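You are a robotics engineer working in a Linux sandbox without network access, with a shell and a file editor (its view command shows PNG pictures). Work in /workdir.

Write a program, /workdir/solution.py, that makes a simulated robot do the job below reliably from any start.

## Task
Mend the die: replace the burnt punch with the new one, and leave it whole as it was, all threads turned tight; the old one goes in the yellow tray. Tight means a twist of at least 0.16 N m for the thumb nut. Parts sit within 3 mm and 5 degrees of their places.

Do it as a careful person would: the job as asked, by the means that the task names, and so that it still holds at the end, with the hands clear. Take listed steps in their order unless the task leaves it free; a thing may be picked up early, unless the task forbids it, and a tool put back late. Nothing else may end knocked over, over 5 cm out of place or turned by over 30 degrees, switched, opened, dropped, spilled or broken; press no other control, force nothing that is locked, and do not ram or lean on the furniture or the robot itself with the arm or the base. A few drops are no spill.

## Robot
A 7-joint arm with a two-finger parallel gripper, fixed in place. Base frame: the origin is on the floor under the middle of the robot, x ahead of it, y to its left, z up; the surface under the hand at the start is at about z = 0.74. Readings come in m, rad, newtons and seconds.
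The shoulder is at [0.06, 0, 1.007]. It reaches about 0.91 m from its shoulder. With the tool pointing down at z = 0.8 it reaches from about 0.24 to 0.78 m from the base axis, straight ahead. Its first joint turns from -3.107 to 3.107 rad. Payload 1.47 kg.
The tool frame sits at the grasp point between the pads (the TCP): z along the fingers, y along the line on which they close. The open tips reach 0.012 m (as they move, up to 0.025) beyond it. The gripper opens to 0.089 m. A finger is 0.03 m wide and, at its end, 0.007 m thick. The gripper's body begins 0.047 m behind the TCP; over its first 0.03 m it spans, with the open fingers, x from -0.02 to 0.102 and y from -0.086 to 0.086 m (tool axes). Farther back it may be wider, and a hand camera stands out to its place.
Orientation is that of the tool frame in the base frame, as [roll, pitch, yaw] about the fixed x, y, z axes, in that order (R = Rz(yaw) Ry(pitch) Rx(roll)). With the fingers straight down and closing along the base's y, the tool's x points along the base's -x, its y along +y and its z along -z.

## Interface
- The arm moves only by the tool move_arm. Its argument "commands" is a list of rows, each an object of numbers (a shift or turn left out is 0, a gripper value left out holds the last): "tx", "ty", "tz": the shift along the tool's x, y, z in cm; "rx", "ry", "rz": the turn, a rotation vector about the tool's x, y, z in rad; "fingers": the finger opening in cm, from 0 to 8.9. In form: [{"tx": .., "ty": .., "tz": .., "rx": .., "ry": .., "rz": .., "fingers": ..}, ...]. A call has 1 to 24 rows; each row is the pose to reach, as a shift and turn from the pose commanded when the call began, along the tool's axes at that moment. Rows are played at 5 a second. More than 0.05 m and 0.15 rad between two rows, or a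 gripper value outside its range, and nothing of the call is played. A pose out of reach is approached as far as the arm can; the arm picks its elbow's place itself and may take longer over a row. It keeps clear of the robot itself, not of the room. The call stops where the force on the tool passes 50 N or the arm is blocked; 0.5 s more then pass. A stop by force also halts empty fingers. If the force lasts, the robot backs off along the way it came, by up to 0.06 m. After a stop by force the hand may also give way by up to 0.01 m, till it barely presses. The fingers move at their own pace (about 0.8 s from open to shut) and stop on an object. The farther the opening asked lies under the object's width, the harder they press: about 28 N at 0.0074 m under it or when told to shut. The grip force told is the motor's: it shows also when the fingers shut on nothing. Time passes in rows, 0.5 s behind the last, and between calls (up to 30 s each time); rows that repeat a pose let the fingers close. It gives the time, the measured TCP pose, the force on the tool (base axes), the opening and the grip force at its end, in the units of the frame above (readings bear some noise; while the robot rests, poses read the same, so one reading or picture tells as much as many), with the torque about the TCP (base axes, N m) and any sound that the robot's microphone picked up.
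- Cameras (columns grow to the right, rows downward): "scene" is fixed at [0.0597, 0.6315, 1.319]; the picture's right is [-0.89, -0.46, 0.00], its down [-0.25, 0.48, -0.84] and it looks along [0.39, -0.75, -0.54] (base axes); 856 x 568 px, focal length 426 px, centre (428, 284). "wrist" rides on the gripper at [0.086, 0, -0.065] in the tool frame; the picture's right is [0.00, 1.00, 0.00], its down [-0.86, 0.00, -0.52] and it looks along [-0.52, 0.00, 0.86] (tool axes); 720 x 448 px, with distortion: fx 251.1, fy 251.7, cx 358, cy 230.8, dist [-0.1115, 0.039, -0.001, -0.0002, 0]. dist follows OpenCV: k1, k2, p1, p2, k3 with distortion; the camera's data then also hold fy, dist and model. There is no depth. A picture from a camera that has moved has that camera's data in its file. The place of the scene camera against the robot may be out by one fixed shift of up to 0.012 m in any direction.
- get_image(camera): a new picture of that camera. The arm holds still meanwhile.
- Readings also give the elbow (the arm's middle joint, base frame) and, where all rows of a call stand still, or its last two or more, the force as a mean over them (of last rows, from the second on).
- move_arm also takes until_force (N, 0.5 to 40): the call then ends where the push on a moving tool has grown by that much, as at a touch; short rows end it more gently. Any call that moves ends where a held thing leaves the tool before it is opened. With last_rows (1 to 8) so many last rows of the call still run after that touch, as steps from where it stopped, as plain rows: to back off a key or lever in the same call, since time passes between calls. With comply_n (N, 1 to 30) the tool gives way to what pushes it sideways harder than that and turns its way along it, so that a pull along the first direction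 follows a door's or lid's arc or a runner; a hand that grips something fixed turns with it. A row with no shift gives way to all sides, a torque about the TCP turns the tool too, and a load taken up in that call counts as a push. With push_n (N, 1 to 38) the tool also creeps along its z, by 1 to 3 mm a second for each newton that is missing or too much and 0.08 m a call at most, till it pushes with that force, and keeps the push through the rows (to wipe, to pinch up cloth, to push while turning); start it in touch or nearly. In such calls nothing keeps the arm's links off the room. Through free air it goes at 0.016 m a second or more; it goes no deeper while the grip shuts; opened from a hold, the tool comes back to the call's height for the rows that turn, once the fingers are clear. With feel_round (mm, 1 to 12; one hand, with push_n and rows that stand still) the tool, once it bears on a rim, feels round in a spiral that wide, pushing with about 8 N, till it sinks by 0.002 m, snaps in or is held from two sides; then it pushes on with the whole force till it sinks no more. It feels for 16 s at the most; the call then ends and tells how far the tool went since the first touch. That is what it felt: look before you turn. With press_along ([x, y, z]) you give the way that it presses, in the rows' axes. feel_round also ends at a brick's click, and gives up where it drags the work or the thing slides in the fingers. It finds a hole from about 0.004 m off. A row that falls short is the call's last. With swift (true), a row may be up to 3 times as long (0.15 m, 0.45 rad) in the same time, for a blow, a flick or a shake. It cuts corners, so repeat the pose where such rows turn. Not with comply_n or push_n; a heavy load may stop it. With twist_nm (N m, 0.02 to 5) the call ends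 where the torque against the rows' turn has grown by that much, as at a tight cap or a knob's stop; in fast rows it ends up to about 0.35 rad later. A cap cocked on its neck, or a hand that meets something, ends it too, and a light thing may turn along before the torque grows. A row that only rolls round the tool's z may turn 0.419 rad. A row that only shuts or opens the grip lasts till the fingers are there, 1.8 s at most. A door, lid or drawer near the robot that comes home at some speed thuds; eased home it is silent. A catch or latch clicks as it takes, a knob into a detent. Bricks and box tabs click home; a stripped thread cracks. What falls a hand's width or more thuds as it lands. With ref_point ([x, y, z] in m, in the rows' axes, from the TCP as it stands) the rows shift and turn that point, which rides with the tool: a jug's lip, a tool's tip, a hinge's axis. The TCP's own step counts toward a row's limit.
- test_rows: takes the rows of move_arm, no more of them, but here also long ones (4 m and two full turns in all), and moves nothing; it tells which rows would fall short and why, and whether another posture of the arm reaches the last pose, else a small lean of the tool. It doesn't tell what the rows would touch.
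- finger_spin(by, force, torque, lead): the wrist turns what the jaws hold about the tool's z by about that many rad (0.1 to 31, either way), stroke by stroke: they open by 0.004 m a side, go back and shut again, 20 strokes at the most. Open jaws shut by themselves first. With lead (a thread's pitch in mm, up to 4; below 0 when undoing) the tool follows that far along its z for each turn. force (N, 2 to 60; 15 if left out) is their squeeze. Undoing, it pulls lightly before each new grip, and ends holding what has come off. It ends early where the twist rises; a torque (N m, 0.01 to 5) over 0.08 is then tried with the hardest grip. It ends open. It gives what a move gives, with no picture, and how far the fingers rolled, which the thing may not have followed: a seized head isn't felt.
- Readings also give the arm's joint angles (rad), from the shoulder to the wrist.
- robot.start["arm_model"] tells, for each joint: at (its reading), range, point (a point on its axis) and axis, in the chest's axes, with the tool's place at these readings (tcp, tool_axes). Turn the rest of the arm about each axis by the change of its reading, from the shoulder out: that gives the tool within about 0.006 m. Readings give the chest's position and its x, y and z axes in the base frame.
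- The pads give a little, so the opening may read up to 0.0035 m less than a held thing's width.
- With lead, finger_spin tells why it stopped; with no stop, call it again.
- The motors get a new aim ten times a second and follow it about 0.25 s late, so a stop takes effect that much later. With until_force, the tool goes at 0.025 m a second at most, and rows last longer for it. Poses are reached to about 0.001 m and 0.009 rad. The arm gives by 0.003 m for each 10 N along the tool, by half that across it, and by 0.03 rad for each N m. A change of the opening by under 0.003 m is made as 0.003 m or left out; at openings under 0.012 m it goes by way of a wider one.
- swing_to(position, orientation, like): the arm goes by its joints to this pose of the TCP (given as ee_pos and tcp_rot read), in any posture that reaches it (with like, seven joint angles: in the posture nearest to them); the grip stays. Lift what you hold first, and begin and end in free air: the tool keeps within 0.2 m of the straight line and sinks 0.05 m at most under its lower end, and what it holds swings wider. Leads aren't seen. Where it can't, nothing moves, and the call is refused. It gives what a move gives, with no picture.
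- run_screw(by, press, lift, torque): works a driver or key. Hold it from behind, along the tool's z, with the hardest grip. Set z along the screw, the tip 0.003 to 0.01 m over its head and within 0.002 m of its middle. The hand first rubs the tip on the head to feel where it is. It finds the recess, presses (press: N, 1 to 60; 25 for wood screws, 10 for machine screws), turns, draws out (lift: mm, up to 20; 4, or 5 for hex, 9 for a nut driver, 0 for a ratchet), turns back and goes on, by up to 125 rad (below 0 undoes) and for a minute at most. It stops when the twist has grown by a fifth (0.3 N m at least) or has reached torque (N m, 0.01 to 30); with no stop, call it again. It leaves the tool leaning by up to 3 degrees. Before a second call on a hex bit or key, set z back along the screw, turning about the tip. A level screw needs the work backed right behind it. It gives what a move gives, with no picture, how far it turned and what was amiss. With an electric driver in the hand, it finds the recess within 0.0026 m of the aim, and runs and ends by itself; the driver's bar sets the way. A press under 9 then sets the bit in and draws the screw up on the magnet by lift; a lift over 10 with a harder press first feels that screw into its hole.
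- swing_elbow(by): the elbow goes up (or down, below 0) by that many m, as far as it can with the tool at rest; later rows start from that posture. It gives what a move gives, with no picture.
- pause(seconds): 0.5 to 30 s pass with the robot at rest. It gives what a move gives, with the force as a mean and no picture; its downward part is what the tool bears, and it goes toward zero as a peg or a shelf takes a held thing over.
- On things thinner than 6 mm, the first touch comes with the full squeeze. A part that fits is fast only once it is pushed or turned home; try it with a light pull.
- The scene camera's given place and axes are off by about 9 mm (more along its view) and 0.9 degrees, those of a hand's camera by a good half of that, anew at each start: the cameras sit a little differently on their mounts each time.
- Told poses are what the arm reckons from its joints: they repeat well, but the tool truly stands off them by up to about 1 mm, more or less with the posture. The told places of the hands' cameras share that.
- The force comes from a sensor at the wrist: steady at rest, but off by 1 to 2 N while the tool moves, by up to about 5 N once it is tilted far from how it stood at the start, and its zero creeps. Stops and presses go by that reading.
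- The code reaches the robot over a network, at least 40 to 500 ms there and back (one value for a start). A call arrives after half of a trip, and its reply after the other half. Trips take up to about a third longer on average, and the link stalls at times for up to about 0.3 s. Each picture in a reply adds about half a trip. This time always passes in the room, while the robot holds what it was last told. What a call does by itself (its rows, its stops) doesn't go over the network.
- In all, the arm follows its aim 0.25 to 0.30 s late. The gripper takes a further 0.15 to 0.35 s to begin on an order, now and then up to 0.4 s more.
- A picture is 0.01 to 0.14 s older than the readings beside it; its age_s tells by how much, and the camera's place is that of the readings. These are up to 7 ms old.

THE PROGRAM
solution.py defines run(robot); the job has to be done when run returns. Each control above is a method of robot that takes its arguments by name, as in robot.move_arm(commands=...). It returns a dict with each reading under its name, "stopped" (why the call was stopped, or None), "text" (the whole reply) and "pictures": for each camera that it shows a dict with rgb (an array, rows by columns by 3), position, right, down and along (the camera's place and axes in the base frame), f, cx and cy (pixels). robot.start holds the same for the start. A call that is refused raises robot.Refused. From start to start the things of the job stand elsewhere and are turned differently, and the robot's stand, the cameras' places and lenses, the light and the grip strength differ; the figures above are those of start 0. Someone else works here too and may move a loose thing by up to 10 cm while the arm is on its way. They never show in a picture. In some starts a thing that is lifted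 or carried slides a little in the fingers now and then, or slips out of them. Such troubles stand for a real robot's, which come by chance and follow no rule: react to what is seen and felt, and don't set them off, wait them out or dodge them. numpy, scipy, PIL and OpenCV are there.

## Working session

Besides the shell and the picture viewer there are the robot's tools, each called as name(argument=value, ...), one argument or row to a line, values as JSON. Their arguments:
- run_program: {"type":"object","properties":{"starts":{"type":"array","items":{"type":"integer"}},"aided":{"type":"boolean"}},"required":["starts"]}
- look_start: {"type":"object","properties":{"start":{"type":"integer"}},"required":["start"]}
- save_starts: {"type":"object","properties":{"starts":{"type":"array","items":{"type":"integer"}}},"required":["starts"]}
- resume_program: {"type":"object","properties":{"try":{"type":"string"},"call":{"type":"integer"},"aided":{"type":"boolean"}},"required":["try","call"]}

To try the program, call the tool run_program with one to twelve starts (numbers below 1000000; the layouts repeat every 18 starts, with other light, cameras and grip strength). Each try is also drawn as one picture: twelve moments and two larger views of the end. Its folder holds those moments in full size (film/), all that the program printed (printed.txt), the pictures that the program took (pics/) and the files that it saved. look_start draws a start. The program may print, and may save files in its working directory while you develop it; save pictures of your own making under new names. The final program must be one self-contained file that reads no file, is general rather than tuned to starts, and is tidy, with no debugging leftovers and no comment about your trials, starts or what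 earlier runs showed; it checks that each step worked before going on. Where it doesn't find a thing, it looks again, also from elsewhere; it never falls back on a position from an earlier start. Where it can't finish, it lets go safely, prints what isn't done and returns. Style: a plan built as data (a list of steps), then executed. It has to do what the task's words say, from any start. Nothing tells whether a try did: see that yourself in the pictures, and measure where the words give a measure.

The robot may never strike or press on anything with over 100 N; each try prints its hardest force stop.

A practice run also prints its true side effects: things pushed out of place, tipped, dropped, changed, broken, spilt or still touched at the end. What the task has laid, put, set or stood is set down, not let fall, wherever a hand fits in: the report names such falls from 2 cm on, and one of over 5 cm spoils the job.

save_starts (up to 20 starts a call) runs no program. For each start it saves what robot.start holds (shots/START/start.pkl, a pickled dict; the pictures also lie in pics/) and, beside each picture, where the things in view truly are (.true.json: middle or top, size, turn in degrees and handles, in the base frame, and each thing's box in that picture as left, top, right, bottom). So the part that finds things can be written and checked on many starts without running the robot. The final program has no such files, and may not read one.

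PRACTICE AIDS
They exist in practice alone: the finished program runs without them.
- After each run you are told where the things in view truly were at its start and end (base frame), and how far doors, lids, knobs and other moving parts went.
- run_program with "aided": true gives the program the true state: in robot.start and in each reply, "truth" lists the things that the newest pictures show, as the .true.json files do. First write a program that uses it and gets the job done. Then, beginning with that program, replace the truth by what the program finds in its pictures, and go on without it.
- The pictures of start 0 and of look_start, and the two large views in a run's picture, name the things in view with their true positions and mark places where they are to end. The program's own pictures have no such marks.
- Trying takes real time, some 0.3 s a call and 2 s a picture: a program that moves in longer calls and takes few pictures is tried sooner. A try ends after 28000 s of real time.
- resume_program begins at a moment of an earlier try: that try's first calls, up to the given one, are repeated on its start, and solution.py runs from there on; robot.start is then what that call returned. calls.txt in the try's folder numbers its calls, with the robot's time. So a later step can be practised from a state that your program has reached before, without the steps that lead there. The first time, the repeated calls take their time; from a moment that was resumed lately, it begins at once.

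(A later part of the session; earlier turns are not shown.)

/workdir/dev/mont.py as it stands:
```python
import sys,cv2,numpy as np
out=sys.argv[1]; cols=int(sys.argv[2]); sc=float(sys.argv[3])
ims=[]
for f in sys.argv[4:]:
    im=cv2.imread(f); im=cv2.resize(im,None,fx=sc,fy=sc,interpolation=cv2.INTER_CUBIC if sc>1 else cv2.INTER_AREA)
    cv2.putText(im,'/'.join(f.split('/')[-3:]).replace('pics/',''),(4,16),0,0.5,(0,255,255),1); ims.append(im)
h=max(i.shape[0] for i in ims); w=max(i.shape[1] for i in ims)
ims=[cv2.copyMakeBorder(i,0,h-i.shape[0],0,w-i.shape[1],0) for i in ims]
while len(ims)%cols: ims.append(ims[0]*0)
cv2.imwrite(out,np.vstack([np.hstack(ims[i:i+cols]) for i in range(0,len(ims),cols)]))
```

View /workdir/start0/pics/000_wrist.png

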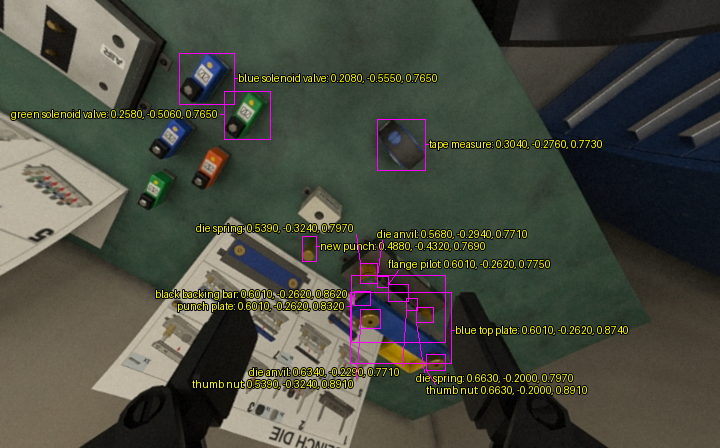

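```bash
cd /workdir; python dev/mont.py v/all_a.png 3 0.9 shots/{0,1,2,3,4,5,6,7,8}/pics/000_wrist.png; python dev/mont.py v/all_b.png 3 0.9 shots/{9,10,11,12,13,14,15,16,17}/pics/000_wrist.png; ls runs/002_start12/pics runs/005_start12/pics runs/007_start12/pics runs/008_start12/pics | grep -v json | tr '\n' ' '; cat shots/0/pics/000_wrist.true.json | head -c 2500
```

```text
runs/002_start12/pics: 000_scene.png 000_wrist.png 002_wrist.png 005_wrist.png 007_wrist.png 010_wrist.png 012_wrist.png 014_wrist.png  runs/005_start12/pics: 027_wrist.png 031_wrist.png 033_wrist.png 038_wrist.png 040_wrist.png 042_wrist.png 044_wrist.png 056_wrist.png 058_wrist.png  runs/007_start12/pics: 099_wrist.png 107_wrist.png 110_wrist.png 112_wrist.png 114_wrist.png 116_wrist.png 118_wrist.png 120_wrist.png 123_wrist.png 127_wrist.png 129_wrist.png 131_wrist.png 133_wrist.png 135_wrist.png 137_wrist.png 139_wrist.png 141_wrist.png 145_wrist.png 148_wrist.png 150_wrist.png 152_wrist.png 154_wrist.png 156_wrist.png 158_wrist.png 160_wrist.png 162_wrist.png  runs/008_start12/pics: 164_wrist.png 166_wrist.png 170_wrist.png 173_wrist.png 176_wrist.png 178_wrist.png 180_wrist.png 184_wrist.png 187_wrist.png 190_wrist.png 198_wrist.png 200_wrist.png 204_wrist.png 212_wrist.png 214_wrist.png 217_wrist.png 226_wrist.png 230_wrist.png {"time_s": 0.0, "things": [{"name": "flange pilot", "centre": [0.601, -0.262, 0.775], "size": [0.041, 0.041, 0.034], "yaw": -135.0, "tilt": 0, "foot_top_z": [0.758, 0.792], "box": [388, 284, 408, 301]}, {"name": "punch plate", "centre": [0.601, -0.262, 0.832], "size": [0.216, 0.048, 0.014], "yaw": -135.0, "tilt": 0, "foot_top_z": [0.825, 0.839], "box": [351, 275, 445, 342]}, {"name": "black backing bar", "centre": [0.601, -0.262, 0.862], "size": [0.216, 0.032, 0.01],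 "yaw": -135.0, "tilt": 0, "foot_top_z": [0.857, 0.867], "box": [354, 291, 370, 305]}, {"name": "blue top plate", "centre": [0.601, -0.262, 0.874], "size": [0.216, 0.048, 0.014], "yaw": -135.0, "tilt": 0, "foot_top_z": [0.867, 0.881], "box": [350, 292, 451, 363]}, {"name": "silver punch", "centre": [0.634, -0.229, 0.828], "size": [0.022, 0.022, 0.058], "yaw": -135.0, "tilt": 0, "foot_top_z": [0.799, 0.857]}, {"name": "new punch", "centre": [0.488, -0.432, 0.769], "size": [0.022, 0.022, 0.058], "yaw": 18.0, "tilt": 0, "foot_top_z": [0.74, 0.798], "box": [302, 236, 316, 261]}, {"name": "die anvil", "centre": [0.634, -0.229, 0.771], "size": [0.022, 0.022, 0.026], "yaw": -135.0, "tilt": 0, "foot_top_z": [0.758, 0.784], "box": [406, 298, 417, 310]}, {"name": "die spring", "centre": [0.663, -0.2, 0.797], "size": [0.032, 0.032, 0.055], "yaw": -135.0, "tilt": 0, "foot_top_z": [0.77, 0.825], "box": [416, 307, 433, 322]}, {"name": "die anvil", "centre": [0.568, -0.294, 0.771], "size": [0.022, 0.022, 0.026], "yaw": -135.0, "tilt": 0, "foot_top_z": [0.758, 0.784], "box": [377, 276, 388, 287]}, {"name": "die spring", "centre": [0.539, -0.324, 0.797], "size": [0.032, 0.032, 0.055], "yaw": -135.0, "tilt": 0, "foot_top_z": [0.77, 0.825], "box": [360, 263, 377, 283]}, {"name": "thumb nut", "centre": [0.663, -0.2, 0.891], "size": [0.032, 0.032, 0.018], "yaw": -135.0, "tilt": 0, "foot_top_z": [0.882, 0.9], "box": [426, 354, 445, 370]}, {"name": "thumb nut", "centre": [0.539, -0.324, 0.891], "size": [0.032, 0.032, 0.018], "yaw": -135.0, "tilt": 0, "foot_top_z": [0.882, 0.9], "box": [360, 309, 380, 328]}, {"name": "burnt punch", "centre": [0.568, -0.294, 0.828], "size": [0.022, 0.022, 0.058], "yaw": -135.0, "tilt": 0, "foot_top_z": [0.799, 0.857]}, {"name": "tape measure", "centre": [0.304,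 -0.276, 0.773], "size": [0.072, 0.032, 0.067], "yaw": -136.0, "tilt": 1, "foot_top_z": [0.74, 0.807], "box": [377, 119, 425, 170]}, {"name": "green solenoid valve", "centre": [0.258, -0.506, 0.765], "size": [0.024, 0.064, 0.051]
```

View /workdir/v/all_a.png

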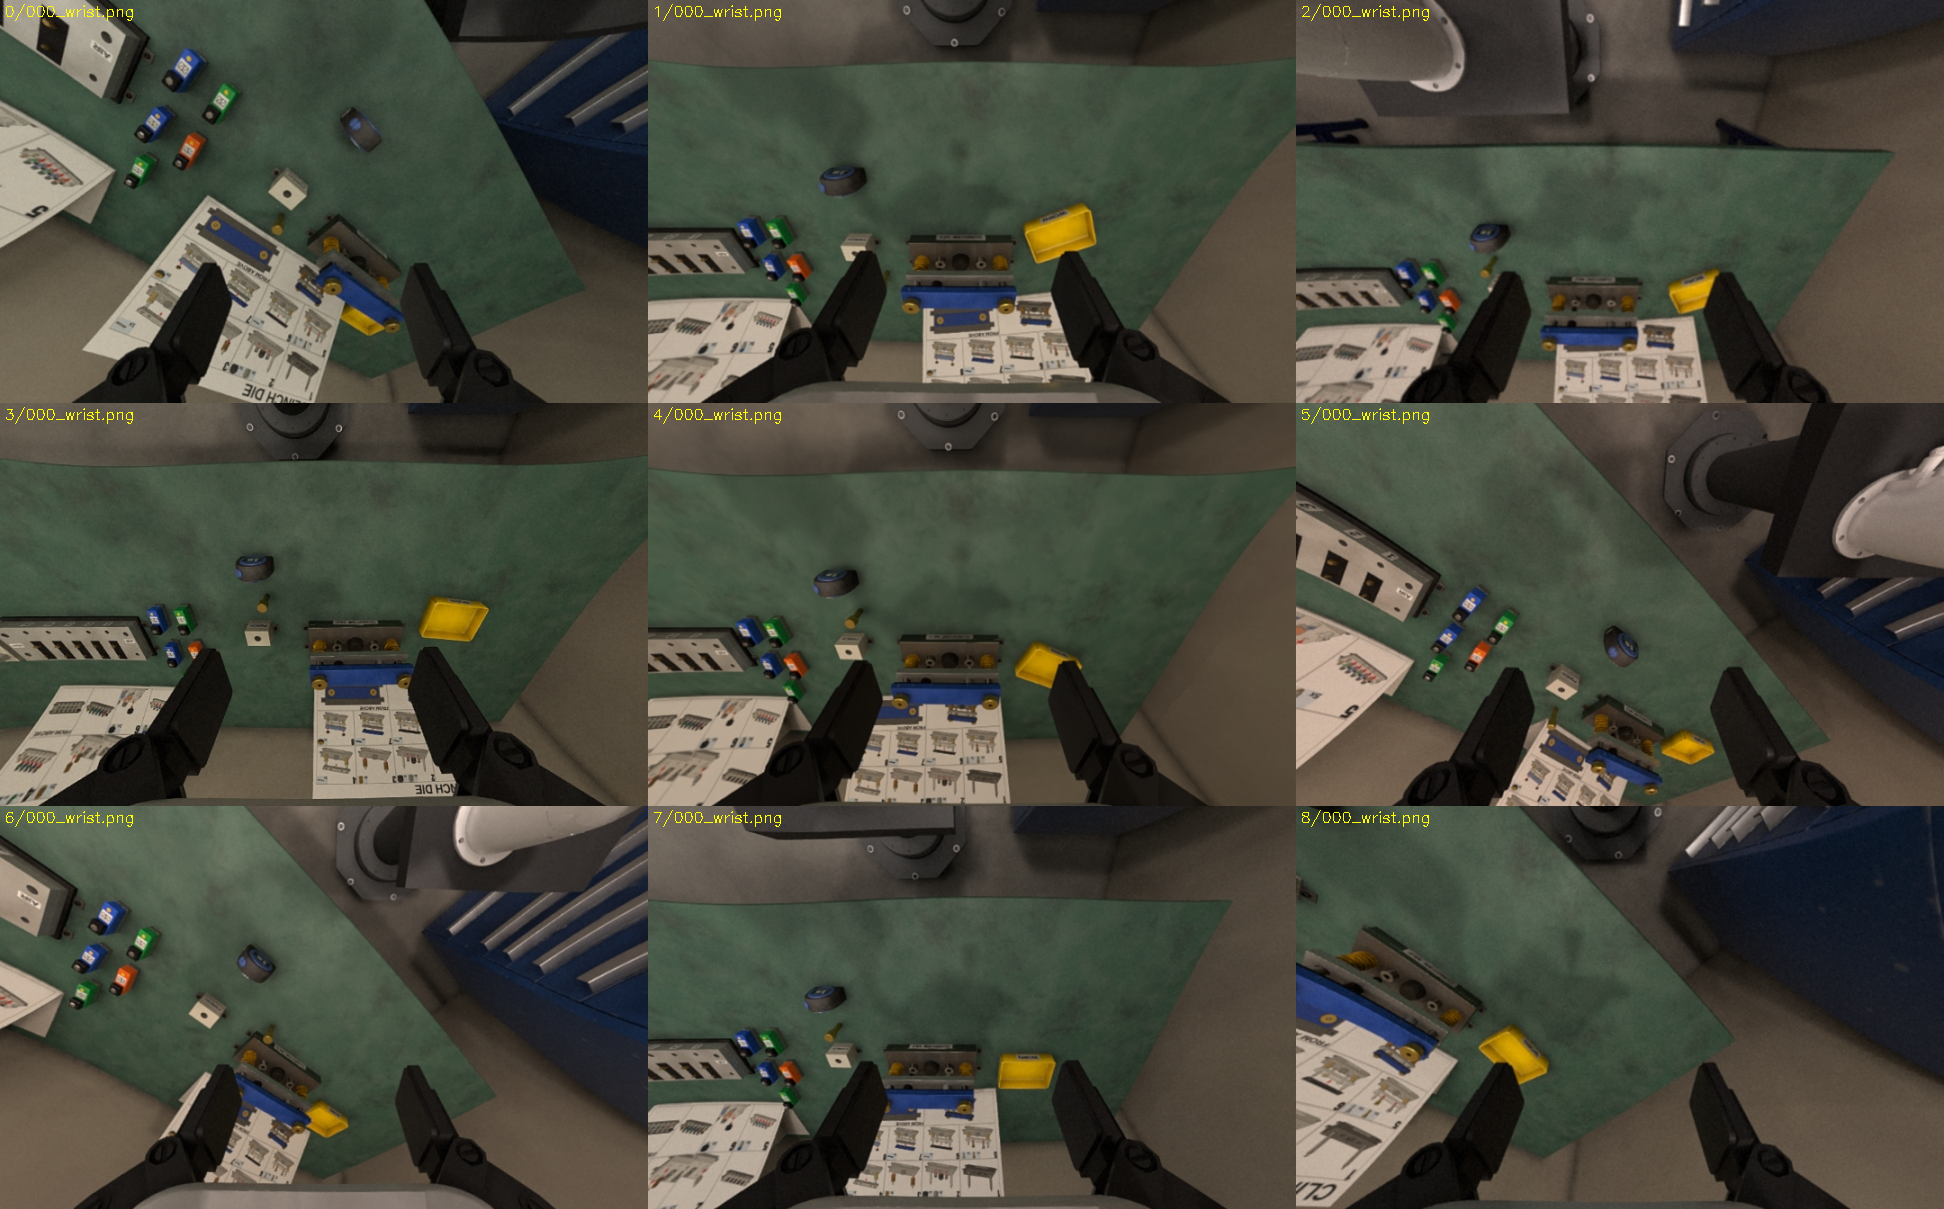

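View /workdir/v/all_b.png

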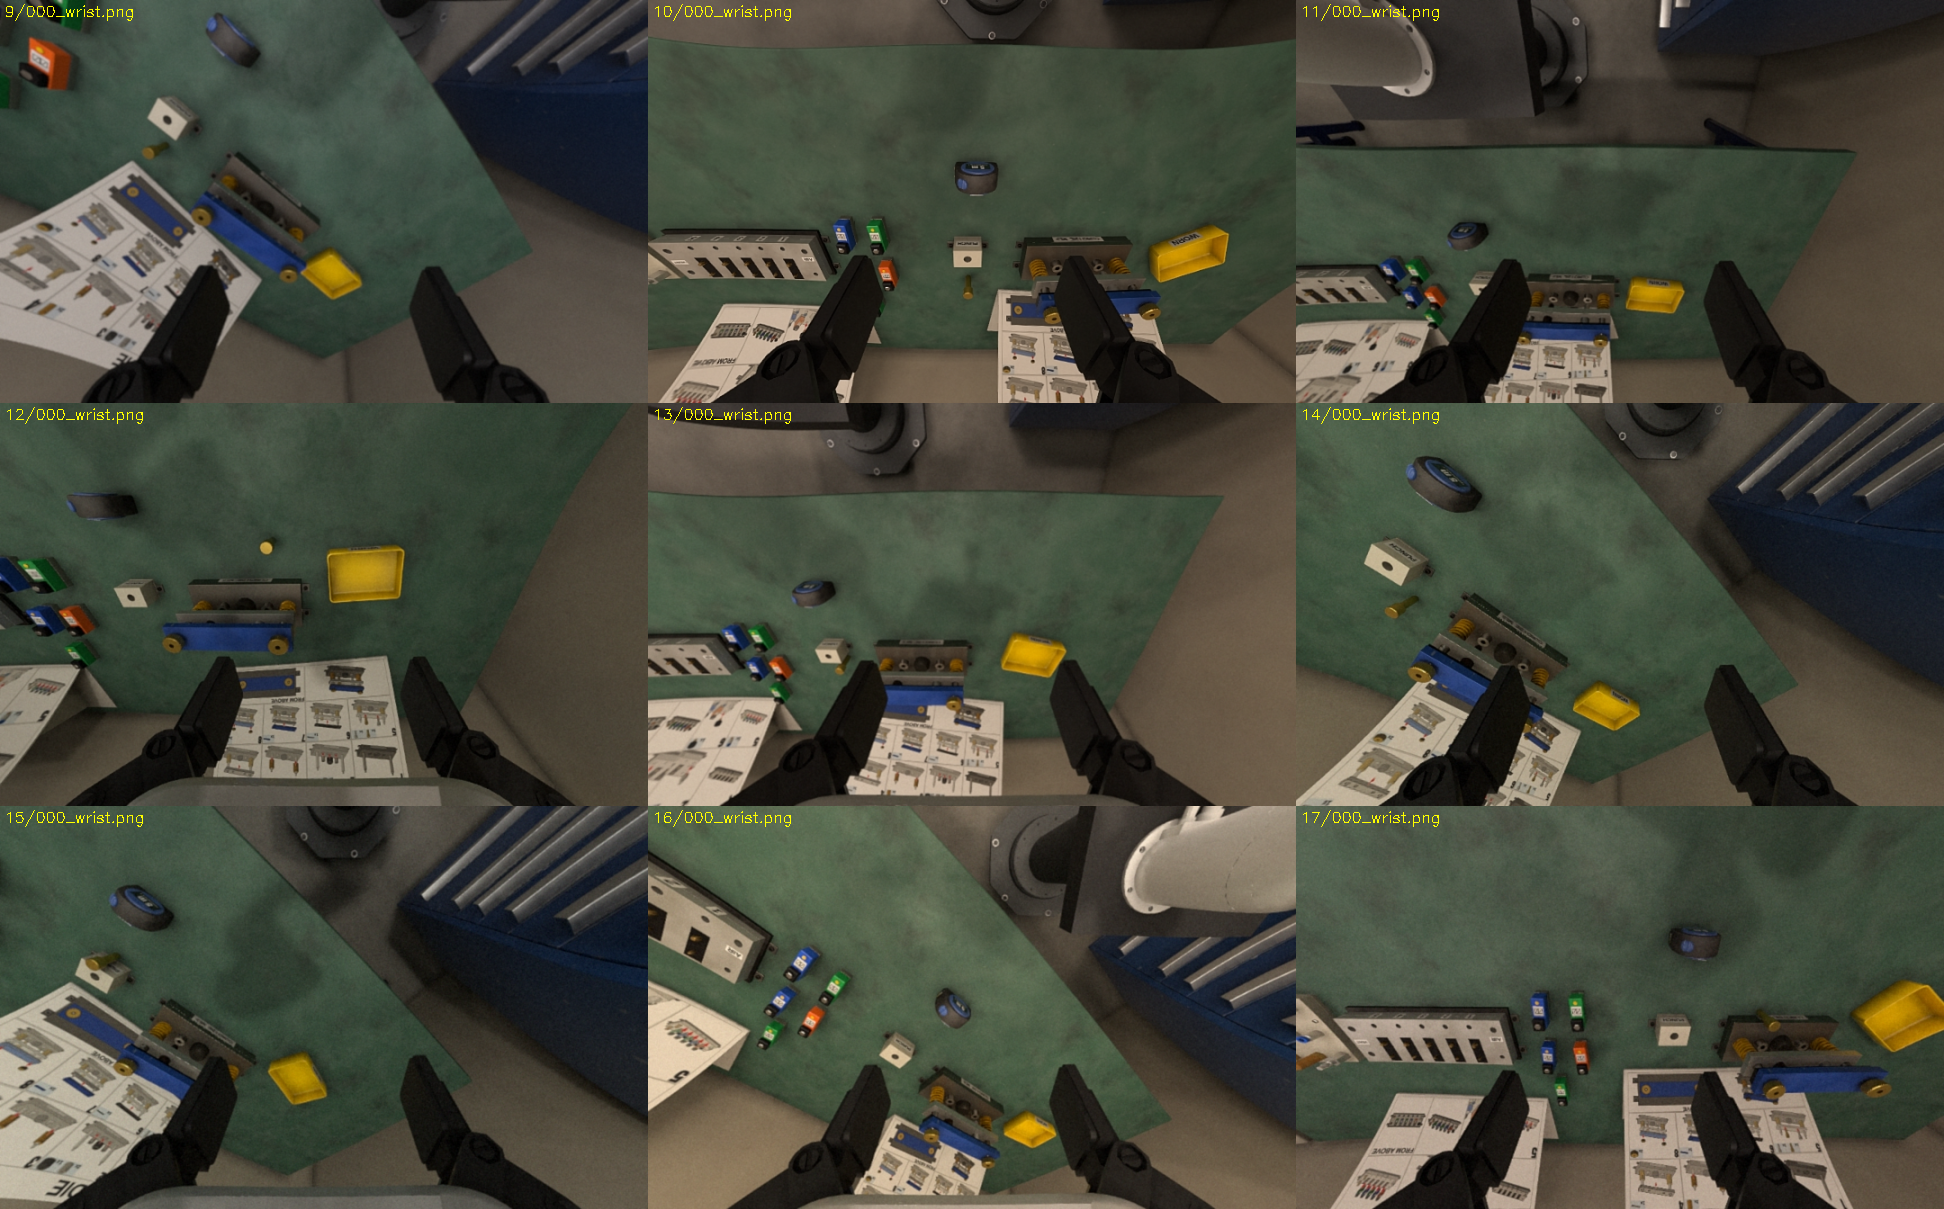

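```bash
cd /workdir; python dev/mont.py v/st_a.png 3 0.9 runs/002_start12/pics/{002,005,007,010,012,014}_wrist.png runs/005_start12/pics/{027,031,033}_wrist.png; python dev/mont.py v/st_b.png 3 0.9 runs/007_start12/pics/{110,112,114,116,120,123,127,129,131,133,135,137}_wrist.png; python dev/mont.py v/st_c.png 3 0.9 runs/007_start12/pics/{139,141,145,148,150,152,154,156,158,160,162}_wrist.png runs/008_start12/pics/164_wrist.png;  python dev/mont.py v/st_d.png 3 0.9 runs/008_start12/pics/{166,170,173,176,178,180,184,187,190,198,200,204}_wrist.png
```

```text
(no output)
```

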